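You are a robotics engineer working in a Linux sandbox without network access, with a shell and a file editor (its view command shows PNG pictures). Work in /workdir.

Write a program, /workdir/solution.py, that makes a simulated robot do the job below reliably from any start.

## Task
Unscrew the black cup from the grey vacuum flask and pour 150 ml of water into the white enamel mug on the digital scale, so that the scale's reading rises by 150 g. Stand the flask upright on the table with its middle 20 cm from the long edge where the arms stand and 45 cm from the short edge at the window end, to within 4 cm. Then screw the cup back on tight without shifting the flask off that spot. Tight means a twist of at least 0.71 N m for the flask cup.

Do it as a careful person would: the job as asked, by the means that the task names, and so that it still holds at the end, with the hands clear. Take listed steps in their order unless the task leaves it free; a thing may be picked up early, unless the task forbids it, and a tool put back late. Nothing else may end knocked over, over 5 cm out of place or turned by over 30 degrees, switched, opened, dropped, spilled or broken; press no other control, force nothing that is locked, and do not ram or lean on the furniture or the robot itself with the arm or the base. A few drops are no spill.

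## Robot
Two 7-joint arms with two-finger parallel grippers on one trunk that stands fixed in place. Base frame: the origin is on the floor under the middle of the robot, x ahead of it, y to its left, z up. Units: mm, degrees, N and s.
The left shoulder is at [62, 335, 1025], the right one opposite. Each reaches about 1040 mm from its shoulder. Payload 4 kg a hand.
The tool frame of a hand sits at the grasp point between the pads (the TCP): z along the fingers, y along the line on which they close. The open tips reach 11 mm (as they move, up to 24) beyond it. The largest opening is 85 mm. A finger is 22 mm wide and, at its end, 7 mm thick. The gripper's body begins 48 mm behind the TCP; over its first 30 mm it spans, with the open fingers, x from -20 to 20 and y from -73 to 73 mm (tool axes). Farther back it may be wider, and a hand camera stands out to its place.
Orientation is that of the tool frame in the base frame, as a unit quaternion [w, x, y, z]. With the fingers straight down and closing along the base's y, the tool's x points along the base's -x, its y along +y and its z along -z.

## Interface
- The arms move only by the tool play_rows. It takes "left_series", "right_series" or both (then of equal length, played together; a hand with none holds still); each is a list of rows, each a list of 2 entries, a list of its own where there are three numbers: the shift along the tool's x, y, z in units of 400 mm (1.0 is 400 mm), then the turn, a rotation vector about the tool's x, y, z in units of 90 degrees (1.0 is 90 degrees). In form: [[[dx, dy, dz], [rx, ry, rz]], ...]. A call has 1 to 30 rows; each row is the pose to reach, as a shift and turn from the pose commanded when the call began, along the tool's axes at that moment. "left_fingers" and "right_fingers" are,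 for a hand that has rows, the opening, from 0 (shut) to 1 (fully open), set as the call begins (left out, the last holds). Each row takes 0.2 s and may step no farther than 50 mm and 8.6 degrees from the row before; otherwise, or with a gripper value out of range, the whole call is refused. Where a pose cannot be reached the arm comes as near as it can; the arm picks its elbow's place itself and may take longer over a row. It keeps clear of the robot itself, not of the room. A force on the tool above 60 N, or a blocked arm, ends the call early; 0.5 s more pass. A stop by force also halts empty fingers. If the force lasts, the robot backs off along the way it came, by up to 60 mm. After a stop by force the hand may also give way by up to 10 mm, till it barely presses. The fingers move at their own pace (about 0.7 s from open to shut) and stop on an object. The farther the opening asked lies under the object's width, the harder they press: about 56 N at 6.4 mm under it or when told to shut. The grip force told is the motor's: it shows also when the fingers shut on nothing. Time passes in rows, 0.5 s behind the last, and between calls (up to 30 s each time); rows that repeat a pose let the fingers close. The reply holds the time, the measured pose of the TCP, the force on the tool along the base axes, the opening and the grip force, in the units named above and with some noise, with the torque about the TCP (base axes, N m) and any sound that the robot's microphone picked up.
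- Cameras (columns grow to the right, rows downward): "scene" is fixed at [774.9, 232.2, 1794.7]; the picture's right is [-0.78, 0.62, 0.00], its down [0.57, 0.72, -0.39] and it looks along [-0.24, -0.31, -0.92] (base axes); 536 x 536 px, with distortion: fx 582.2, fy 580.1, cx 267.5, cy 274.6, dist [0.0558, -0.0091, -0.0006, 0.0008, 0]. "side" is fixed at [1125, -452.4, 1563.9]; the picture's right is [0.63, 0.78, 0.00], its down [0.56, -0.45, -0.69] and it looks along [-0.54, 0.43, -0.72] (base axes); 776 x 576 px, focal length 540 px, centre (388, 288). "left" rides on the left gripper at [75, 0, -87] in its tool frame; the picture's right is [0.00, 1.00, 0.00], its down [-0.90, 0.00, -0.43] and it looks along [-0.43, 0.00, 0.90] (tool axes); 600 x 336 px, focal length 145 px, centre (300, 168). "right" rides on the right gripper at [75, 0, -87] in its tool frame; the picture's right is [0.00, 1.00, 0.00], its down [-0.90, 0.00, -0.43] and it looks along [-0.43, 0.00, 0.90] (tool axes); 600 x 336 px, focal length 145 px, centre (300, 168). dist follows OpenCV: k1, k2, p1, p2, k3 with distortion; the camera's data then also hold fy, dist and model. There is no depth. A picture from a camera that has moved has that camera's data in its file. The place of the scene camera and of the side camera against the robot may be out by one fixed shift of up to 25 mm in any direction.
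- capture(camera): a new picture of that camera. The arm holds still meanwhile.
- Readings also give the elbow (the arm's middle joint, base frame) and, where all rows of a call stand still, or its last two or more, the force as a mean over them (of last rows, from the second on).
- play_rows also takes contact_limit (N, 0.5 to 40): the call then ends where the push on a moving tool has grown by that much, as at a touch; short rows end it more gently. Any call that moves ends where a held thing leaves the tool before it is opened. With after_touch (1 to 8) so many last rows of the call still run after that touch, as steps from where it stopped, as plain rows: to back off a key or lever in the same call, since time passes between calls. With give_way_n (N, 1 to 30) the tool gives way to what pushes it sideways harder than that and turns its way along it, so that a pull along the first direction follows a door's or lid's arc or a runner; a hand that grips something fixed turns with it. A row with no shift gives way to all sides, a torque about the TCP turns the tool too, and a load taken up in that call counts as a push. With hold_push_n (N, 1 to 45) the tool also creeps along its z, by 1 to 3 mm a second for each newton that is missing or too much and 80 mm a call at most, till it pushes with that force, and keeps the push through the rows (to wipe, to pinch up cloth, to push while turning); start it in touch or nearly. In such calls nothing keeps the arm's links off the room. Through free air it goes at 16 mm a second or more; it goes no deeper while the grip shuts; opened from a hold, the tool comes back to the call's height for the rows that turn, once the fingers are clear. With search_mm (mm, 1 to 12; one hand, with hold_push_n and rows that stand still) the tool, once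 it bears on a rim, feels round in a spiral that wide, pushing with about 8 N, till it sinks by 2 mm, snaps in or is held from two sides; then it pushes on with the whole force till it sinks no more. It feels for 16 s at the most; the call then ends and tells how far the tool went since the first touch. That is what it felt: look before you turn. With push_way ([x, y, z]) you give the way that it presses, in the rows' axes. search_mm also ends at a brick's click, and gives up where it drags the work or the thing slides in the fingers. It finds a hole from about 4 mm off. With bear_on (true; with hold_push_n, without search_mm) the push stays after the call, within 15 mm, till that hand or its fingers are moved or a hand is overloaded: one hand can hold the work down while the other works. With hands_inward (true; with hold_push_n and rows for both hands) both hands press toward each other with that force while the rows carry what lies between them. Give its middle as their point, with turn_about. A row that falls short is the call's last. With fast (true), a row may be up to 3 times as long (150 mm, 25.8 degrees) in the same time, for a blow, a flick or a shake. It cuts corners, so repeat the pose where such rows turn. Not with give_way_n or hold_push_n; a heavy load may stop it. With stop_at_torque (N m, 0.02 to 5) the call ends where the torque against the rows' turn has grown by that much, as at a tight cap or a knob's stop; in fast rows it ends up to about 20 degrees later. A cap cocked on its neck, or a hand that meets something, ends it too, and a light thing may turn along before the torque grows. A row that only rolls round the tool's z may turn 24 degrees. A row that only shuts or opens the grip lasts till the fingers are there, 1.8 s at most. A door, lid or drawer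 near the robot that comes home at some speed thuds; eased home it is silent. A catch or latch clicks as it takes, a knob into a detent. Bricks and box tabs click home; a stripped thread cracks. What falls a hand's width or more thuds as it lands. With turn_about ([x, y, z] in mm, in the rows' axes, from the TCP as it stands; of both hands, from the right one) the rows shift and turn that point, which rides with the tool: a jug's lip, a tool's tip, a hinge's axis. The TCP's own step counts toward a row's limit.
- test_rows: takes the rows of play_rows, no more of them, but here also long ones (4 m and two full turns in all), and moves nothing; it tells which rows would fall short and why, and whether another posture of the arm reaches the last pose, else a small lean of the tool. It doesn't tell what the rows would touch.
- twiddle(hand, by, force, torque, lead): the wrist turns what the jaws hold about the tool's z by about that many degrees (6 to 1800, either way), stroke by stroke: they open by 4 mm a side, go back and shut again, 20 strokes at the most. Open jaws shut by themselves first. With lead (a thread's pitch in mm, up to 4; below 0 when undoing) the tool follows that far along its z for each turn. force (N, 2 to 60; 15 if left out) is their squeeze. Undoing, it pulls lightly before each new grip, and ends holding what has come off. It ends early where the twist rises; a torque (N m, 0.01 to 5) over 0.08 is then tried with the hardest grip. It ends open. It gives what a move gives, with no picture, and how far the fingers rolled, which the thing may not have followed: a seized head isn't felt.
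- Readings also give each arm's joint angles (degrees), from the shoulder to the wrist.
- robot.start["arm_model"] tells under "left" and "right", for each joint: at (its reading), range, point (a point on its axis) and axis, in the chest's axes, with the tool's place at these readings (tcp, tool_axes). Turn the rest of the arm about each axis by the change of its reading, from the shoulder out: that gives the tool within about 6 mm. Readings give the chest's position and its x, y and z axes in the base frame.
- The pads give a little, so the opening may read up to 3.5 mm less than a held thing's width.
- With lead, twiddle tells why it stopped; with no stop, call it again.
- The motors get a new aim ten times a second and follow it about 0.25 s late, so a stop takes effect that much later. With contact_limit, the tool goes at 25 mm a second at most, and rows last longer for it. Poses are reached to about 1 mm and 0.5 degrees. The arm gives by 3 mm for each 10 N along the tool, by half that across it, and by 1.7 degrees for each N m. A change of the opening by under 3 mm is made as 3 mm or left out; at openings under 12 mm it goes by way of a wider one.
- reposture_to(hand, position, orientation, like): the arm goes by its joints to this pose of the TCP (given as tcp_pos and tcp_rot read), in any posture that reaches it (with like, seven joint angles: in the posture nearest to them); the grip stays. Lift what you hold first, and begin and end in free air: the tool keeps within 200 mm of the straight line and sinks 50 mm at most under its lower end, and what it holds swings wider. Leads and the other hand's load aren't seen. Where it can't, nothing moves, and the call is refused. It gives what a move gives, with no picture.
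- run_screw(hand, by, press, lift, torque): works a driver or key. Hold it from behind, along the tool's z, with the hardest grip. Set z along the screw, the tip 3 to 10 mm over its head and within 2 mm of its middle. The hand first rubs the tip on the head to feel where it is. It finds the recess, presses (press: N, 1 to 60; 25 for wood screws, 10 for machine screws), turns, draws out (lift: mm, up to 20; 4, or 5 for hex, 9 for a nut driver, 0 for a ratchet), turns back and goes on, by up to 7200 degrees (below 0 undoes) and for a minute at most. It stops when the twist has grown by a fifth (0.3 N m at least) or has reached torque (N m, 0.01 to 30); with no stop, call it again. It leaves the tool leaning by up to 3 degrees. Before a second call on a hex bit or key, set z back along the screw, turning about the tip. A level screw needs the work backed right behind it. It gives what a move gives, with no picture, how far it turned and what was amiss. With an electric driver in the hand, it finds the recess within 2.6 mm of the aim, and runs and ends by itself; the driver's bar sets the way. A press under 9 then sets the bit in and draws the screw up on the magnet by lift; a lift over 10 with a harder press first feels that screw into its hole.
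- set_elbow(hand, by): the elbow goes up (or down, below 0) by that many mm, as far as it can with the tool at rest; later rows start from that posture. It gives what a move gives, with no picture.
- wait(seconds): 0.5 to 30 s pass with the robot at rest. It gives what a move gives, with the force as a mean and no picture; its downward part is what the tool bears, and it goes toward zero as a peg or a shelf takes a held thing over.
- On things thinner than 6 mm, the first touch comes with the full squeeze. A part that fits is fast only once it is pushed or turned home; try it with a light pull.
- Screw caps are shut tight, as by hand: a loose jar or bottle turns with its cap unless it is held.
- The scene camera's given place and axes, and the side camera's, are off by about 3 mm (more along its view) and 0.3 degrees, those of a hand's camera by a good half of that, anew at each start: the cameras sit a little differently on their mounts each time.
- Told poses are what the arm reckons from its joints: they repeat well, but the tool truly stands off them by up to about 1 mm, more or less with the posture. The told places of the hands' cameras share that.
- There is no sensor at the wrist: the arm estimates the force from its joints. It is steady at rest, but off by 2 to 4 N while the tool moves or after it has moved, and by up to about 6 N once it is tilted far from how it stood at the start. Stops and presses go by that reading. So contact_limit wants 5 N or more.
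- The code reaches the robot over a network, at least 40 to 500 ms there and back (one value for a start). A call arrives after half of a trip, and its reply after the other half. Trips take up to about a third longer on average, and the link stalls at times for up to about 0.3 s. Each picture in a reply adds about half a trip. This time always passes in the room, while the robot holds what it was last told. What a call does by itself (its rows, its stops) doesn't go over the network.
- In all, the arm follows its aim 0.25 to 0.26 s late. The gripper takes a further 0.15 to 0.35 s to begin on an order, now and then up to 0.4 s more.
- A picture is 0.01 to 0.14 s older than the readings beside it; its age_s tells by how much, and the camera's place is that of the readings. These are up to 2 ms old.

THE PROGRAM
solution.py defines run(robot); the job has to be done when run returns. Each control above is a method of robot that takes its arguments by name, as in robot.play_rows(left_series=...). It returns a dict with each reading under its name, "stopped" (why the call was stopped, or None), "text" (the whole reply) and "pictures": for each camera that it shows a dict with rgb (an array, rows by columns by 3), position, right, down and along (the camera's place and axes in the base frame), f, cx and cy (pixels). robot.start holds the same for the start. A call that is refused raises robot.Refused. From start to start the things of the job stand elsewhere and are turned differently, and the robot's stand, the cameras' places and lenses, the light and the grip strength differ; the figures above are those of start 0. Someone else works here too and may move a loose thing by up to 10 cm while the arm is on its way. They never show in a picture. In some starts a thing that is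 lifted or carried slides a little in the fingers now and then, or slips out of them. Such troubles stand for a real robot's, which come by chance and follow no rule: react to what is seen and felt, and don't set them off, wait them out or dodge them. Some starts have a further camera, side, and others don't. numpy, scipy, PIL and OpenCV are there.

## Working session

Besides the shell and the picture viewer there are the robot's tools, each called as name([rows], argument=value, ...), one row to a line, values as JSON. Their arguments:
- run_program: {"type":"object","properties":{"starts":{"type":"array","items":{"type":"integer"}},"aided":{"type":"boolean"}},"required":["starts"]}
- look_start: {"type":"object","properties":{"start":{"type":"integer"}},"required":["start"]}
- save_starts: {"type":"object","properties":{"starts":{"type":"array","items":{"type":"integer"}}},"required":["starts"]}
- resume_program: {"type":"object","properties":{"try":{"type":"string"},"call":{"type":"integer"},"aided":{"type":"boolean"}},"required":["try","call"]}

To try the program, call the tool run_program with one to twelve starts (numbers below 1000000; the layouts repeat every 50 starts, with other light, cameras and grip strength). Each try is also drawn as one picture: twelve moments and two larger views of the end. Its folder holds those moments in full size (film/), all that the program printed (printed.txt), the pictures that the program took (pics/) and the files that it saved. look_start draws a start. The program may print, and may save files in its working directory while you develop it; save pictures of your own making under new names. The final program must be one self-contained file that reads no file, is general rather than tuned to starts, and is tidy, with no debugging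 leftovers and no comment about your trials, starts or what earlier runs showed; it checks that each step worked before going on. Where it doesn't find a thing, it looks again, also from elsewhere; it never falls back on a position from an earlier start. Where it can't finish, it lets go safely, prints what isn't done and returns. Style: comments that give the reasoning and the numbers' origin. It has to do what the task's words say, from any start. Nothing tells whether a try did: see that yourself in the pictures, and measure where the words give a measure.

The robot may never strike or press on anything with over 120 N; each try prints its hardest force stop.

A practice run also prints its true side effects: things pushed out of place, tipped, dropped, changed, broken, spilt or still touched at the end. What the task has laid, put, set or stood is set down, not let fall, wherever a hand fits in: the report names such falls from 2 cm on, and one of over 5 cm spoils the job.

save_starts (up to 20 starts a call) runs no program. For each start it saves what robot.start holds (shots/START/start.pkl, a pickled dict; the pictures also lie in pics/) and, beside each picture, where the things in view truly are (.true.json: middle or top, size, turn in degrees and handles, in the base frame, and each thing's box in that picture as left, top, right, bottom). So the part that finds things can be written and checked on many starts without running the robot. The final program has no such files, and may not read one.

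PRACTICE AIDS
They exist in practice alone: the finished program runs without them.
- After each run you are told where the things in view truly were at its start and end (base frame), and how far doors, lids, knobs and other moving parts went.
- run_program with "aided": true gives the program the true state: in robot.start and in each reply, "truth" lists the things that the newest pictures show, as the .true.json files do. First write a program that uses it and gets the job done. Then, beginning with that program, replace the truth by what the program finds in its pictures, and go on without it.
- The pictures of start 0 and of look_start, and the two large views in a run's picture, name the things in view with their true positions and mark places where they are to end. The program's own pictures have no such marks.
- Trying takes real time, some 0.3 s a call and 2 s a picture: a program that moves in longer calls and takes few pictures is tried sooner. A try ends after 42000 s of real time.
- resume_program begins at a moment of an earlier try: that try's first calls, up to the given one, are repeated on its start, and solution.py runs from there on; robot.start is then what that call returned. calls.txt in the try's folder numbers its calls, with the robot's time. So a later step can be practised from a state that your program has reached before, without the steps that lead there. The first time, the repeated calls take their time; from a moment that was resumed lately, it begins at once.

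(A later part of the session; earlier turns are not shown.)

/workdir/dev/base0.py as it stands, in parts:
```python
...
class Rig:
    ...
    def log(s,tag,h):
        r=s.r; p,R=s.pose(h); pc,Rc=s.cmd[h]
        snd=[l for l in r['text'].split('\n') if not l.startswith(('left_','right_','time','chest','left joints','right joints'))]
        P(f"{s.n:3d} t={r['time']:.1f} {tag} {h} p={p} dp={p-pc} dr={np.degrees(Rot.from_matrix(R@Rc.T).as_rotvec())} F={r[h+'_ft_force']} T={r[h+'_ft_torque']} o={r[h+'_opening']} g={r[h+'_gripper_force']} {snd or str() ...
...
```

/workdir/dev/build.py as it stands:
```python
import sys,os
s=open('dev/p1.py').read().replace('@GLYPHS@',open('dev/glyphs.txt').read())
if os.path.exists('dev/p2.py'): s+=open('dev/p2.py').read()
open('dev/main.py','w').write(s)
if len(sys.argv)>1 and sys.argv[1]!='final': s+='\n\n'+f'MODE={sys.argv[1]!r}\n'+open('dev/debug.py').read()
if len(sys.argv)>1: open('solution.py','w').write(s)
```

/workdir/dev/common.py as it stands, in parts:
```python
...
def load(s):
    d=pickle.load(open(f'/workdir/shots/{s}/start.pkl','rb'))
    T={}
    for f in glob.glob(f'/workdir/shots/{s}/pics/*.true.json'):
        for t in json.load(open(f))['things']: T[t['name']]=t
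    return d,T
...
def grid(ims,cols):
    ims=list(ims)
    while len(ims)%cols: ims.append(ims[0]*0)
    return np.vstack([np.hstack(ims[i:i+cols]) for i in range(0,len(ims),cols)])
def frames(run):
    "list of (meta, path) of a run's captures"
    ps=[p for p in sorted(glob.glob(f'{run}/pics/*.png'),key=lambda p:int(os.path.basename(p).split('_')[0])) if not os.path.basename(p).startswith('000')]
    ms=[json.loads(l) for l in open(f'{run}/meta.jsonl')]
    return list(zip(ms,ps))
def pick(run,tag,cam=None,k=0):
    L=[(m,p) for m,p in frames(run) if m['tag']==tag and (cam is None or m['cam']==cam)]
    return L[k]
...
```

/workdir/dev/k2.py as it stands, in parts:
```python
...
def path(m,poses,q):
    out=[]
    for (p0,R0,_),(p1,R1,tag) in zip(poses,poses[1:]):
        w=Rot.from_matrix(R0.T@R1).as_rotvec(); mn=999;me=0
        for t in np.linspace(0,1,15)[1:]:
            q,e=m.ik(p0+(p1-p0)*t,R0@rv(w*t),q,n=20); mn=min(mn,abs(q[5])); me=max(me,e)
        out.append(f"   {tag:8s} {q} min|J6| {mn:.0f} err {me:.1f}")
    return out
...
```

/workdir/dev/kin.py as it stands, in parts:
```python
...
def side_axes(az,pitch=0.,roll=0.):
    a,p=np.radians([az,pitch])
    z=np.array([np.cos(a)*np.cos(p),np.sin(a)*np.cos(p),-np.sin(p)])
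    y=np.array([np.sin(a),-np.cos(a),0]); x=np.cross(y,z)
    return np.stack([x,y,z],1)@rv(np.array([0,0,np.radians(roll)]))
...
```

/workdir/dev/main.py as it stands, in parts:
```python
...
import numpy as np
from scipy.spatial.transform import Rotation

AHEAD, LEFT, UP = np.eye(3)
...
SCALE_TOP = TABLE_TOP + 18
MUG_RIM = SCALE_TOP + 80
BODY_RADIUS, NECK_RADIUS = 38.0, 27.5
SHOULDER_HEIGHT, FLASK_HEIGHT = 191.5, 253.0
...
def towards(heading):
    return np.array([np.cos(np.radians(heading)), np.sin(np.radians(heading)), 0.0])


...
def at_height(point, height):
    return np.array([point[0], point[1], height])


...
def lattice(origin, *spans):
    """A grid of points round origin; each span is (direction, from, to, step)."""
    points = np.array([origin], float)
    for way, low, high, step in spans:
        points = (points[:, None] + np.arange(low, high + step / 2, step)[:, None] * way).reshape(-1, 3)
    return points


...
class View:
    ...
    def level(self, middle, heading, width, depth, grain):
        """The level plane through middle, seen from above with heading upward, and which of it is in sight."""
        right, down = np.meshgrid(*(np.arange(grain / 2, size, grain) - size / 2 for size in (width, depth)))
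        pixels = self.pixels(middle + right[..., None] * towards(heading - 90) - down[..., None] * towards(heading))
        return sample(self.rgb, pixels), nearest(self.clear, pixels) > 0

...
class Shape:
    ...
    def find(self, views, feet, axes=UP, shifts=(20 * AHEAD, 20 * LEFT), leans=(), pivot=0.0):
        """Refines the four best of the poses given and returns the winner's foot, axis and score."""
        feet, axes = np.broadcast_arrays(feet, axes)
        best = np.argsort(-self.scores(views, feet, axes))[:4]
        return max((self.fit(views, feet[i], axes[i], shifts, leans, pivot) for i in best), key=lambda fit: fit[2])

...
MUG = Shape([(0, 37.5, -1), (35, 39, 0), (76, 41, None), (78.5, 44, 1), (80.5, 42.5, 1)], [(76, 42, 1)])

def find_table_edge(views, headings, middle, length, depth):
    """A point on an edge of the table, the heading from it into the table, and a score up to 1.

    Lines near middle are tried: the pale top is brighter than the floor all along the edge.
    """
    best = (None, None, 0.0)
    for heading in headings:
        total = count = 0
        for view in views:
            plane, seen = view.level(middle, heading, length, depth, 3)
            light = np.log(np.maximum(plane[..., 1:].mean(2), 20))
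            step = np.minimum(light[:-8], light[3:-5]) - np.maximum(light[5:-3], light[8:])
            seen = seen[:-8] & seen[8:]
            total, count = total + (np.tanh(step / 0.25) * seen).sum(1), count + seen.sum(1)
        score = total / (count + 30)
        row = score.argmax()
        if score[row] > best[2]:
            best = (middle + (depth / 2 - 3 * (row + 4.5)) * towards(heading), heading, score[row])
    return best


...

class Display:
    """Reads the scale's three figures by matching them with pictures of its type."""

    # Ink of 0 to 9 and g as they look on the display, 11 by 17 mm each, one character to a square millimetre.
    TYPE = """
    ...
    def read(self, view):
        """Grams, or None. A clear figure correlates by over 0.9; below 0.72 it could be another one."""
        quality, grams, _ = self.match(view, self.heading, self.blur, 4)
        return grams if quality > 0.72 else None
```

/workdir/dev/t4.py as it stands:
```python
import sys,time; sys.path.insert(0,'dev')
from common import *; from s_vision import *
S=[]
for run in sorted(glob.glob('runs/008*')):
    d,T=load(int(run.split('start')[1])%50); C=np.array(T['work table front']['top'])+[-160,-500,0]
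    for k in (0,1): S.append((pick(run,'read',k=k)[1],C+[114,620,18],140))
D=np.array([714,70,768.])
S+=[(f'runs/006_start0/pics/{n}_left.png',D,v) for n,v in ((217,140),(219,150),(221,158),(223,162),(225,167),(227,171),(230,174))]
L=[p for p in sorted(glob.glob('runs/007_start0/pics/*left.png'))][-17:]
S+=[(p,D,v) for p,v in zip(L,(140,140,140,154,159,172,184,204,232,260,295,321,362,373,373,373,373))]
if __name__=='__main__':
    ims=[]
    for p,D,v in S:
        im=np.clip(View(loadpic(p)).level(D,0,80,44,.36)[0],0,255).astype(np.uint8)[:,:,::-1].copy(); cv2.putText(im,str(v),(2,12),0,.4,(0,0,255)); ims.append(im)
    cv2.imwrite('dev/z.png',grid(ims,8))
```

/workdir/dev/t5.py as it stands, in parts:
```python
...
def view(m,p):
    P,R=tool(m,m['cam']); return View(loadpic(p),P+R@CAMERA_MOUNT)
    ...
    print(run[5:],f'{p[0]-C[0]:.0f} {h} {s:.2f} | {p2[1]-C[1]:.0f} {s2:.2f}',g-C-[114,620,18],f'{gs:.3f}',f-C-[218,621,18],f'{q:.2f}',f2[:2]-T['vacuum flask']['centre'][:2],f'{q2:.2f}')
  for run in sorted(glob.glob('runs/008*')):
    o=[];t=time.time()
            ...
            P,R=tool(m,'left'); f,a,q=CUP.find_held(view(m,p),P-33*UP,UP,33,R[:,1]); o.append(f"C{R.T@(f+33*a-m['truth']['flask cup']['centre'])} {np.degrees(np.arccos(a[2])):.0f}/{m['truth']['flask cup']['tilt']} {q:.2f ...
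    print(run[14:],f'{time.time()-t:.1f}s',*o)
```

View /workdir/start0/pics/000_side.png

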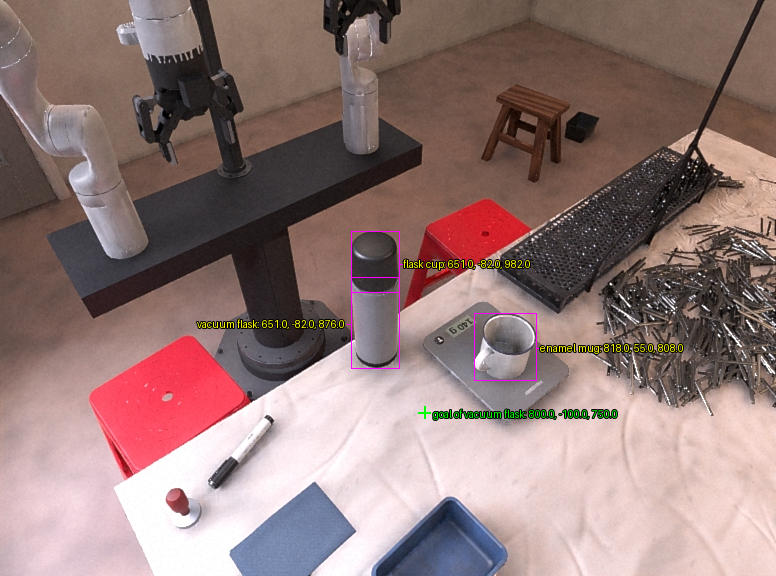

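```bash
cd /workdir; cat > dev/t6.py <<'E'
import sys; sys.path.insert(0,'dev')
from t5 import *
import kin
print(np.abs(side_axes(33,12,-40)-kin.side_axes(33,12,-40)).max())
ims=[]
for run in sorted(glob.glob('runs/010*'))[:4]:
    d,T=load(int(run.split('start')[1])%50); C=np.array(T['work table front']['top'])+[-160,-500,0]
    print(run,[ (m['tag'],m['cam']) for m,p in frames(run)][:12])
    V=[view(*pick(run,'ready',c)) for c in('right','left')]
    for v in V:
        pl,seen=v.level(at_height(C+[300,600,0],768),0,800,800,2)
        ims.append((np.clip(pl,0,255)*seen[...,None]).astype(np.uint8)[:,:,::-1])
cv2.imwrite('dev/z.png',grid(ims,4))
E
python3 dev/build.py; python3 dev/t6.py
```

```text
1.1102230246251565e-16
runs/010_start11 [('survey', 'right'), ('survey', 'left'), ('ready', 'right'), ('ready', 'left'), ('pre170', 'right'), ('pre90', 'right'), ('pre0', 'right'), ('gripped', 'right'), ('lifted', 'right'), ('carried', 'right'), ('carried', 'right'), ('carried', 'right')]
runs/010_start24 [('survey', 'right'), ('survey', 'left'), ('ready', 'right'), ('ready', 'left'), ('pre170', 'right'), ('pre90', 'right'), ('pre0', 'right'), ('gripped', 'right'), ('lifted', 'right'), ('carried', 'right'), ('carried', 'right'), ('carried', 'right')]
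runs/010_start25 [('survey', 'right'), ('survey', 'left'), ('ready', 'right'), ('ready', 'left'), ('pre170', 'right'), ('pre90', 'right'), ('pre0', 'right'), ('gripped', 'right'), ('lifted', 'right'), ('carried', 'right'), ('carried', 'right'), ('carried', 'right')]
runs/010_start30 [('survey', 'right'), ('survey', 'left'), ('ready', 'right'), ('ready', 'left'), ('pre170', 'right'), ('pre90', 'right'), ('pre0', 'right'), ('gripped', 'right'), ('lifted', 'right'), ('carried', 'right'), ('carried', 'right'), ('carried', 'right')]
```

View /workdir/dev/z.png

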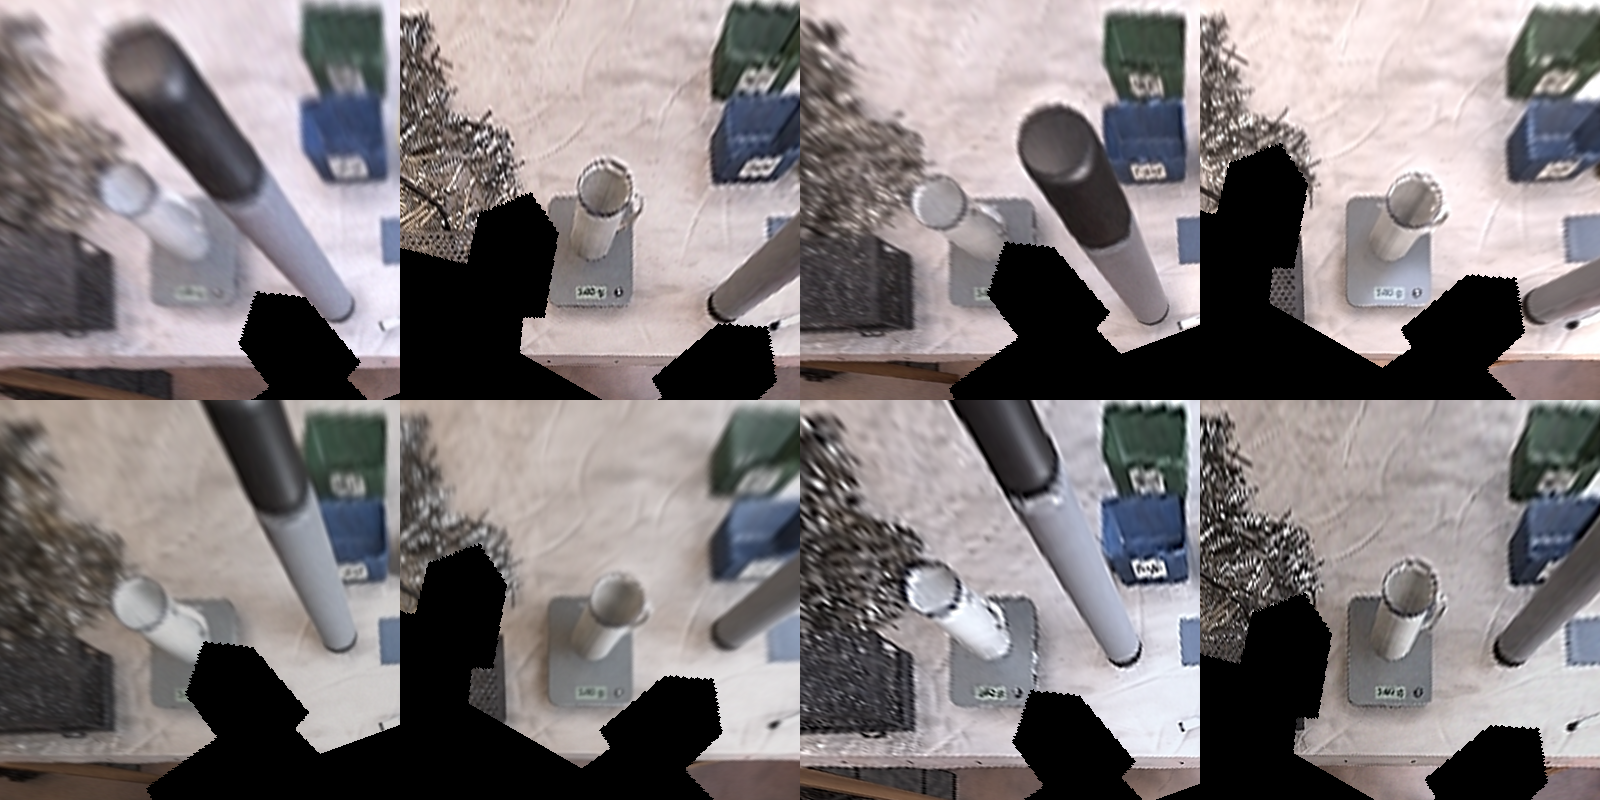

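```bash
cd /workdir; python3 - <<'E'
s=open('dev/p1.py').read()
a=s.index('def find_table_edge'); b=s.index('class Display')
new='''def brighter_above(plane, seen):
    """For a level view: from -1 to 1, how clearly it gets lighter across each pixel going up; and where that is seen."""
    light = np.log(np.maximum(plane[..., 1:].mean(2), 20))
    step = np.minimum(light[:-8], light[3:-5]) - np.maximum(light[5:-3], light[8:])
    seen = np.float32(seen[:-8] & seen[8:])
    return np.pad([np.tanh(step / 0.25) * seen, seen], ((0, 0), (4, 4), (0, 0)))


def find_table_edge(views, headings, middle, length, depth):
    """A point on an edge of the table, the heading from it into the table, and a score up to 1.

    Lines near middle are tried: the pale top is brighter than the floor all along the edge.
    """
    best = (None, None, 0.0)
    for heading in headings:
        total, count = sum(brighter_above(*view.level(middle, heading, length, depth, 3)) for view in views).sum(2)
        score = total / (count + 30)
        row = score.argmax()
        if score[row] > best[2]:
            best = (middle + (depth / 2 - 3 * (row + 0.5)) * towards(heading), heading, score[row])
    return best


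def find_scale(views, headings, middle, size):
    """The scale's middle, its heading and a score up to 1: it is a rectangle darker than the table on all sides."""
    best = (None, None, 0.0)
    half_length, half_width = (round(side / 2 / 4) for side in SCALE_SIZE)
    for heading in headings:
        sums = 0
        for view in views:
            plane, seen = view.level(middle, heading, size, size, 4)
            for side, (out, along) in enumerate([(half_length, half_width), (half_width, half_length)] * 2):
                steps = brighter_above(np.rot90(plane, side), np.rot90(seen, side))
                steps = uniform_filter1d(steps, 2 * along - 7, axis=2, mode="constant")     # less the round corners
                sums = sums + np.rot90(np.pad(steps, ((0, 0), (out, 0), (0, 0)))[:, :-out], -side, axes=(1, 2))
        score = sums[0] / (sums[1] + 1)
        row, column = np.unravel_index(score.argmax(), score.shape)
        if score.max() > best[2]:
            ahead, left = size / 2 - 4 * np.array([row, column]) - 2
            best = (middle + ahead * towards(heading) + left * towards(heading + 90), heading, score.max())
    return best


'''
s=s[:a]+new+s[b:]
s=s.replace("from scipy.spatial.transform","from scipy.ndimage import uniform_filter1d\nfrom scipy.spatial.transform")
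s=s.replace("MUG_RIM = SCALE_TOP + 80\n","SCALE_SIZE = (220, 170)\nDISPLAY_SETBACK = 86        # from the scale's middle towards its front\nMUG_RIM = SCALE_TOP + 80\n")
open('dev/p1.py','w').write(s)
E
cat > dev/t6.py <<'E'
import sys; sys.path.insert(0,'dev')
from t5 import *
for run in sorted(glob.glob('runs/010*'))+sorted(glob.glob('runs/008*')):
    d,T=load(int(run.split('start')[1])%50); C=np.array(T['work table front']['top'])+[-160,-500,0]
    o=[]
    for tag in ('ready','survey'):
        try: V=[view(*pick(run,tag,c)) for c in('right','left')]
        except IndexError: continue
        for VV in (V,V[1:]):
            t=time.time()
            g,h,gs=find_scale(VV,np.arange(-45,46,5),at_height(C+[300,600,0],768),1000)
            f,a,q=MUG.find(VV,lattice(g,(AHEAD,-100,100,3),(LEFT,-80,80,3)))
            o.append(f'{(g-C-[200,620,18])[:2]} {h} {gs:.2f} m{(f-C-[218,621,18])[:2]} {q:.2f} |')
    print(run[5:],*o,f'{time.time()-t:.1f}')
E
python3 dev/build.py; python3 dev/t6.py
```

```text
010_start11 [-346. -422.] 0 0.52 m[-331.1 -367.3] 0.08 | [-322.   38.] 0 0.41 m[-325.    25.5] 0.23 | [-342.  386.] 0 0.49 m[-309.1  309.9] 0.13 | [-342.  386.] 0 0.48 m[-308.2  434.1] 0.20 | 0.6
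010_start24 [-334.   94.] 0 0.44 m[-306.8   72.3] 0.22 | [-334. -362.] 0 0.38 m[-296.9 -278.1] 0.11 | [-334.  154.] 0 0.36 m[-403.    89.4] 0.18 | [   4.9 -640.8] 35 0.42 m[  41.1 -627.8] 0.20 | 0.4
010_start25 [-338.   90.] 0 0.42 m[-307.    70.4] 0.27 | [-42. 254.] 0 0.43 m[-147.5  214.6] 0.27 | [-334. -422.] 0 0.40 m[-434.3 -429.6] 0.12 | [-330. -414.] -5 0.40 m[-295.4 -438.7] 0.11 | 0.4
010_start30 [-346. -350.] 0 0.38 m[-332.9 -337. ] 0.09 | [-322.  -10.] 0 0.36 m[-312.7   48.3] 0.21 | [-342.  414.] 0 0.47 m[-324.4  348.3] 0.14 | [-342.  414.] 0 0.46 m[-307.7  470.5] 0.22 | 0.4
010_start62 [-346. -438.] 0 0.37 m[-312.3 -442.4] 0.05 | [-326.  -10.] 0 0.40 m[-326.4   66.2] 0.18 | [-342.  422.] 0 0.46 m[-306.2  340.9] 0.14 | [-342.  414.] 0 0.46 m[-309.2  474.5] 0.19 | 0.5
010_start66 [-330.   70.] 0 0.45 m[-302.2   42.8] 0.25 | [-334. -442.] 0 0.35 m[-382.  -515.8] 0.07 | [-318. -422.] 0 0.39 m[-294.1 -467.1] 0.09 | [ 346. -330.] 0 0.45 m[ 263.5 -310.4] 0.22 | 0.5
010_start8 [-334.   66.] 0 0.43 m[-394.4  -13.3] 0.23 | [-330. -438.] 0 0.41 m[-383.6 -512.7] 0.05 | [-334. -422.] 0 0.39 m[-435.2 -457.8] 0.11 | [-254.  402.] 0 0.37 m[-170.8  429.6] 0.20 | 0.4
010_start84 [-346. -390.] 0 0.39 m[-328.1 -331.7] 0.10 | [-322.   74.] 0 0.42 m[-325.6   68.1] 0.24 | [-346.  418.] 0 0.48 m[-310.1  333.2] 0.16 | [-342.  414.] 0 0.47 m[-309.7  473.3] 0.23 | 0.4
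008_start1 [-338.  410.] 0 0.47 m[-341.9  486.9] 0.12 | [-338.  410.] 0 0.43 m[-342.1  486.1] 0.21 | 0.5
008_start12 [-338.  394.] 0 0.49 m[-342.3  452.9] 0.14 | [-338.  386.] 0 0.43 m[-404.6  386.8] 0.18 | 0.5
008_start14 [-323.1  444.6] -5 0.40 m[-278.8  446.8] 0.23 | [-322.  442.] 0 0.40 m[-279.2  447. ] 0.40 | 0.4
008_start17 [-334.  382.] 0 0.47 m[-304.7  457.4] 0.13 | [-10.   2.] 0 0.43 m[-5.  -2.5] 0.44 | 0.5
008_start2 [-328.3  477.2] -5 0.39 m[-287.5  442.4] 0.18 | [ 174.5 -615. ] -30 0.45 m[  69.1 -660.3] 0.18 | 0.5
008_start22 [-334.  422.] 0 0.45 m[-339.5  493.8] 0.12 | [-334.  414.] 0 0.41 m[-340.1  491. ] 0.20 | 0.5
008_start23 [-330.  402.] 0 0.49 m[-289.5  398.3] 0.15 | [-330.  406.] 0 0.46 m[-299.9  402.9] 0.24 | 0.5
008_start3 [-330.  410.] 0 0.45 m[-287.8  456.7] 0.21 | [-330. -490.] 0 0.42 m[-290.9 -455.1] 0.11 | 0.5
008_start4 [-334.  414.] 0 0.45 m[-254.8  489.4] 0.15 | [-6. -2.] 0 0.42 m[-2.  -2.2] 0.46 | 0.6
008_start6 [-334.  410.] 0 0.47 m[-333.   434.2] 0.11 | [-334.  382.] 0 0.44 m[-457.7  300.1] 0.24 | 0.5
008_start7 [-330.  394.] 0 0.50 m[-289.3  453. ] 0.20 | [-330.  410.] 0 0.48 m[-311.7  447.4] 0.31 | 0.5
008_start9 [-330.  414.] 0 0.43 m[-289.5  486.4] 0.19 | [-326. -442.] 0 0.44 m[-287.5 -404.6] 0.15 | 0.4
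```

```bash
cd /workdir; python3 - <<'E'
s=open('dev/p1.py').read()
a=s.index('def brighter_above'); b=s.index('class Display')
new='''def brighter_above(plane, seen, gap):
    """For a level view: how clearly (-1 to 1) it is lighter gap to 4 rows above each pixel than below; and where seen."""
    light = np.log(np.maximum(plane[..., 1:].mean(2), 20))
    above, below = ([np.roll(light, way * rows, 0) for rows in (gap, 4)] for way in (1, -1))
    seen = np.pad(seen[:-8] & seen[8:], ((4, 4), (0, 0)))
    return np.array([np.tanh((np.minimum(*above) - np.maximum(*below)) / 0.25) * seen, seen])


def find_table_edge(views, headings, middle, length, depth):
    """A point on an edge of the table, the heading from it into the table, and a score up to 1.

    Lines near middle are tried: the pale top is brighter than the floor all along the edge.
    """
    best = (None, None, 0.0)
    for heading in headings:
        total, count = sum(brighter_above(*view.level(middle, heading, length, depth, 3), 1) for view in views).sum(2)
        score = total / (count + 30)
        row = score.argmax()
        if score[row] > best[2]:
            best = (middle + (depth / 2 - 3 * (row + 0.5)) * towards(heading), heading, score[row])
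    return best


def find_scale(views, headings, middle, size):
    """The scale's middle, its heading and a score up to 1: it is a rectangle darker than the table on all four sides."""
    best = (None, None, 0.0)
    half_length, half_width = (round(side / 2 / 4) for side in SCALE_SIZE)
    for heading in headings:
        planes, sides = [view.level(middle, heading, size, size, 4) for view in views], []
        for turns, (out, along) in enumerate([(half_length, half_width), (half_width, half_length)] * 2):
            steps = sum(brighter_above(np.rot90(plane, turns), np.rot90(seen, turns), 3) for plane, seen in planes)
            total, count = uniform_filter1d(steps, 2 * along - 7, axis=2, mode="constant")  # less the round corners
            sides.append(np.rot90(np.pad(total / (count + 0.2), ((out, 0), (0, 0)))[:-out], -turns))
        score = cv2.GaussianBlur((np.min(sides, axis=0) + np.mean(sides, axis=0)) / 2, (0, 0), 1)
        if score.max() > best[2]:
            ahead, left = size / 2 - 2 - 4 * np.array(np.unravel_index(score.argmax(), score.shape))
            best = (middle + ahead * towards(heading) + left * towards(heading + 90), heading, score.max())
    return best


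'''
s=s[:a]+new+s[b:]
open('dev/p1.py','w').write(s)
E
python3 dev/build.py; python3 dev/t6.py
```

```text
010_start11 [-321.2   67.2] 20 0.28 m[-354.8   63.7] 0.16 | [-12.7  -0.1] -5 0.29 m[-1.7 -2.1] 0.44 | [-10.   2.] 0 0.33 m[-3. -3.] 0.44 | [-20.7   0.6] -5 0.48 m[-2.9 -3.5] 0.40 | 0.6
010_start24 [-16.3   4.2] -5 0.37 m[-2.7  1.2] 0.42 | [-20.    8.6] -5 0.38 m[-2.1  2.2] 0.51 | [-10.  -2.] 0 0.42 m[-2.   0.3] 0.38 | [-12.3   3.9] -5 0.50 m[-1.1  0.5] 0.47 | 0.6
010_start25 [-8.   7.5] -5 0.32 m[-2.  -3.1] 0.31 | [-16.    8.2] -5 0.40 m[-1.1 -1.7] 0.37 | [-4.4  3.2] -5 0.44 m[-0.3 -1.9] 0.33 | [-8.   7.5] -5 0.50 m[ 1.5 -2.7] 0.34 | 0.5
010_start30 [-8.7 -0.5] -5 0.22 m[-0.2 -1.7] 0.29 | [-16.3   4.2] -5 0.37 m[-1.5 -0.5] 0.33 | [-8.4  3.5] -5 0.27 m[-0.5 -1.3] 0.36 | [-16.3   4.2] -5 0.41 m[-1.7 -0.1] 0.33 | 0.6
010_start62 [-8.   7.5] -5 0.23 m[-1.5  2.3] 0.36 | [-16.    8.2] -5 0.35 m[-3.3  3.9] 0.42 | [ 362. -284.] -35 0.24 m[ 295.6 -330.6] 0.10 | [-10.  10.] 0 0.41 m[-0.2  2.9] 0.38 | 0.4
010_start66 [ 345.1 -316.5] -5 0.36 m[ 265.4 -311.4] 0.02 | [-20.    8.6] -5 0.45 m[-5.2  0.6] 0.45 | [ 346. -322.] 0 0.53 m[ 267.9 -312.8] 0.14 | [ 343.3 -336.4] -5 0.55 m[ 262.6 -310.1] 0.24 | 0.4
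010_start8 [-8.4  3.5] -5 0.33 m[-0.2  0.4] 0.24 | [-12.    7.9] -5 0.41 m[1.  1.2] 0.42 | [-8.7 -0.5] -5 0.38 m[-1.2 -0.3] 0.38 | [-10.   6.] 0 0.44 m[-0.2  0.5] 0.43 | 0.5
010_start84 [-12.9   8.3] 5 0.38 m[-3.7  3.7] 0.35 | [-16.    8.2] -5 0.38 m[-2.2  2.9] 0.53 | [-22.6 -13.7] -40 0.38 m[-2.   1.8] 0.20 | [-16.3   4.2] -5 0.47 m[-2.9  2.2] 0.38 | 0.5
008_start1 [ -28.2 -468.9] 20 0.35 m[ -54.8 -423. ] 0.14 | [-20.7   0.6] -5 0.52 m[-3.6 -1.8] 0.42 | 0.5
008_start12 [-10.  -6.] 0 0.31 m[-1.  -3.4] 0.42 | [-23.7   3.8] -10 0.51 m[-0.9 -3.1] 0.35 | 0.7
008_start14 [ 346. -318.] 0 0.40 m[ 230.8 -387.1] 0.11 | [-15.6  12.2] -5 0.56 m[-3.5  0.4] 0.31 | 0.4
008_start17 [-7.7  3.6] 10 0.43 m[-3.3 -2.8] 0.27 | [-12.2   0.3] 5 0.51 m[-5.  -2.6] 0.43 | 0.5
008_start2 [-4.4  3.2] -5 0.35 m[-1.8 -1.2] 0.39 | [-16.3   4.2] -5 0.45 m[-4.1  0.6] 0.48 | 0.4
008_start22 [ 226. -310.] 0 0.33 m[ 167.5 -355.4] 0.12 | [-19.1   7.1] -10 0.42 m[-1.2 -0.7] 0.43 | 0.4
008_start23 [-10.  -2.] 0 0.30 m[-1.6 -1.7] 0.41 | [-12.5   4.3] 5 0.48 m[-3.8 -2.3] 0.31 | 0.4
008_start3 [3.6 2.5] -5 0.43 m[-3.9 -2.1] 0.16 | [-8.6  4.6] 5 0.50 m[-4.3 -1.3] 0.38 | 0.5
008_start4 [-8.7 -0.5] -5 0.47 m[-2.  -2.3] 0.35 | [-10.   2.] 0 0.55 m[-2.1 -2.5] 0.44 | 0.4
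008_start6 [-9.1 -4.4] -5 0.29 m[ 1.3 -1.8] 0.51 | [-16.3   4.2] -5 0.47 m[ 1.  -0.9] 0.46 | 0.5
008_start7 [-6. -2.] 0 0.31 m[0.8 1.8] 0.39 | [-10.   6.] 0 0.45 m[0.9 1.5] 0.37 | 0.5
008_start9 [-6. -2.] 0 0.29 m[1.1 1.9] 0.37 | [-18.4  11. ] -10 0.40 m[1.  2.4] 0.43 | 0.5
```

```bash
cd /workdir; python3 - <<'E'
s=open('dev/p1.py').read()
a=s.index('def brighter_above'); b=s.index('class Display')
new='''def find_table_edge(views, headings, middle, length, depth):
    """A point on an edge of the table, the heading from it into the table, and a score up to 1.

    Lines near middle are tried: the pale top is brighter than the floor all along the edge.
    """
    best = (None, None, 0.0)
    for heading in headings:
        total = count = 0
        for view in views:
            plane, seen = view.level(middle, heading, length, depth, 3)
            light = np.log(np.maximum(plane[..., 1:].mean(2), 20))
            step = np.minimum(light[:-8], light[3:-5]) - np.maximum(light[5:-3], light[8:])
            seen = seen[:-8] & seen[8:]
            total, count = total + (np.tanh(step / 0.25) * seen).sum(1), count + seen.sum(1)
        score = total / (count + 30)
        row = score.argmax()
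        if score[row] > best[2]:
            best = (middle + (depth / 2 - 3 * (row + 4.5)) * towards(heading), heading, score[row])
    return best


def find_green_patches(views, middle, size):
    """The three places on the scale's level that look most like its pale green display."""
    total = count = 0
    for view in views:
        plane, seen = view.level(middle, 0, size, size, 4)
        plane = cv2.GaussianBlur(plane, (0, 0), 2)
        light = plane.mean(2) + 30
        green = (plane[..., 1] - (plane[..., 0] + plane[..., 2]) / 2) / light
        # The display is greener and no darker than the even grey plate 32 mm behind it and to its sides.
        ring = [(8, -8), (8, 0), (8, 8), (0, 12), (4, -10)]
        greens, lights = (np.array([np.roll(layer, step, (0, 1)) for step in ring]) for layer in (green, light))
        even = np.clip(2 - 4 * np.ptp(np.log(lights), axis=0), 0, 1) * (light > 0.95 * lights.min(0))
        total, count = total + (green - greens.max(0)) * even * (green < 0.12) * seen, count + seen
    score = total / (count + 0.5)
    peaks = np.argwhere((score == cv2.dilate(score, np.ones((21, 21)))) & (score > 0.005))
    peaks = sorted(peaks, key=lambda peak: -score[tuple(peak)])[:3]
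    return [(middle + np.r_[size / 2 - 2 - 4 * peak, 0],score[tuple(peak)]) for peak in peaks]


'''
s=s[:a]+new+s[b:]
s=s.replace("from scipy.ndimage import uniform_filter1d\n","").replace("SCALE_SIZE = (220, 170)\nDISPLAY_SETBACK = 86        # from the scale's middle towards its front\n","")
open('dev/p1.py','w').write(s)
E
cat > dev/t6.py <<'E'
import sys; sys.path.insert(0,'dev')
from t5 import *
np.set_printoptions(precision=0)
for run in sorted(glob.glob('runs/010*'))+sorted(glob.glob('runs/008*')):
    d,T=load(int(run.split('start')[1])%50); C=np.array(T['work table front']['top'])+[-160,-500,0]
    o=[]
    for tag in ('ready','survey'):
        try: V=[view(*pick(run,tag,c)) for c in('right','left')]
        except IndexError: continue
        for VV in (V[1:],):
            for g,gs in find_green_patches(VV,at_height(C+[300,600,0],768),1000):
                f,a,q=MUG.find(VV,lattice(g,(AHEAD,40,170,3),(LEFT,-80,80,3)))
                o.append(f'{(g-C-[114,620,18])[:2]} {gs:.3f} {q:.2f};')
            o.append('|')
    print(run[5:],*o)
E
python3 dev/build.py; python3 dev/t6.py
```

```text
010_start11 [4. 2.] 0.028 0.44; [ 264. -326.] 0.017 0.30; [ 588. -334.] 0.013 0.12; | [ 0. -6.] 0.030 0.40; [ 568. -322.] 0.021 -0.01; [ 248. -342.] 0.020 0.18; |
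010_start24 [ 508. -394.] 0.027 -0.02; [ 248. -342.] 0.019 0.17; [-4.  6.] 0.012 0.51; | [0. 2.] 0.031 0.49; [ 516. -382.] 0.023 0.05; [ 252. -338.] 0.021 0.19; |
010_start25 [ 0. -6.] 0.030 0.37; [ 508. -390.] 0.012 -0.09; [ 244. -350.] 0.012 0.21; | [ 0. -2.] 0.031 0.34; [ 568. -322.] 0.013 0.03; [ 256. -322.] 0.010 0.26; |
010_start30 [4. 2.] 0.028 0.32; [228. -34.] 0.011 0.05; [ 580. -334.] 0.010 0.14; | [ 332. -510.] 0.036 0.15; [0. 2.] 0.031 0.34; [ 236. -314.] 0.010 0.17; |
010_start62 [ 0. -2.] 0.030 0.42; [-72.  38.] 0.013 0.42; [ 240. -330.] 0.011 0.16; | [0. 2.] 0.030 0.38; [ 384. -470.] 0.023 0.18; [ 572. -302.] 0.023 0.13; |
010_start66 [ 256. -346.] 0.018 0.13; [ 508. -382.] 0.017 0.02; [ 0. 18.] 0.016 0.45; | [-4. -2.] 0.030 0.33; [ 252. -334.] 0.022 0.22; [ 340. -502.] 0.019 0.12; |
010_start8 [4. 6.] 0.028 0.42; [ 576. -326.] 0.020 0.05; [224. -30.] 0.011 0.04; | [ 4. 14.] 0.031 0.43; [ 564. -310.] 0.018 -0.01; [ 436. -286.] 0.013 0.12; |
010_start84 [0. 2.] 0.029 0.53; [ 252. -342.] 0.016 0.27; [ 276. -470.] 0.010 0.02; | [0. 2.] 0.031 0.37; [ 252. -334.] 0.021 0.19; [ 384. -466.] 0.018 0.12; |
008_start1 [0. 6.] 0.031 0.42; [ 252. -342.] 0.023 0.14; [-308.  254.] 0.019 0.22; |
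008_start12 [ 0. -2.] 0.033 0.37; [ -48. -422.] 0.008 0.17; [ 236. -330.] 0.007 0.22; |
008_start14 [-280.  230.] 0.067 0.20; [0. 2.] 0.032 0.29; [ 372. -470.] 0.023 0.21; |
008_start17 [ 0. -2.] 0.032 0.44; [ 248. -314.] 0.020 0.18; [  56. -450.] 0.007 0.15; |
008_start2 [-304.  258.] 0.053 0.27; [-296. -174.] 0.051 0.28; [0. 6.] 0.030 0.48; |
008_start22 [-308.  258.] 0.062 0.19; [ 0. 14.] 0.028 0.44; [ 292. -474.] 0.017 0.13; |
008_start23 [-312.  230.] 0.113 0.26; [-4. -2.] 0.032 0.31; [ 244. -334.] 0.024 0.28; |
008_start3 [-312.  230.] 0.107 0.24; [-4. -6.] 0.031 0.40; [-300. -238.] 0.028 0.28; |
008_start4 [-312. -234.] 0.055 0.28; [-4. -2.] 0.034 0.45; [ 240. -342.] 0.017 0.30; |
008_start6 [-312.  258.] 0.059 0.15; [ 4. 14.] 0.028 0.46; [ 256. -338.] 0.022 0.19; |
008_start7 [-308.  234.] 0.065 0.23; [-292. -202.] 0.063 0.25; [ 0. -2.] 0.033 0.36; |
008_start9 [-304.  258.] 0.057 0.27; [0. 6.] 0.028 0.42; [ 260. -510.] 0.015 0.15; |
```

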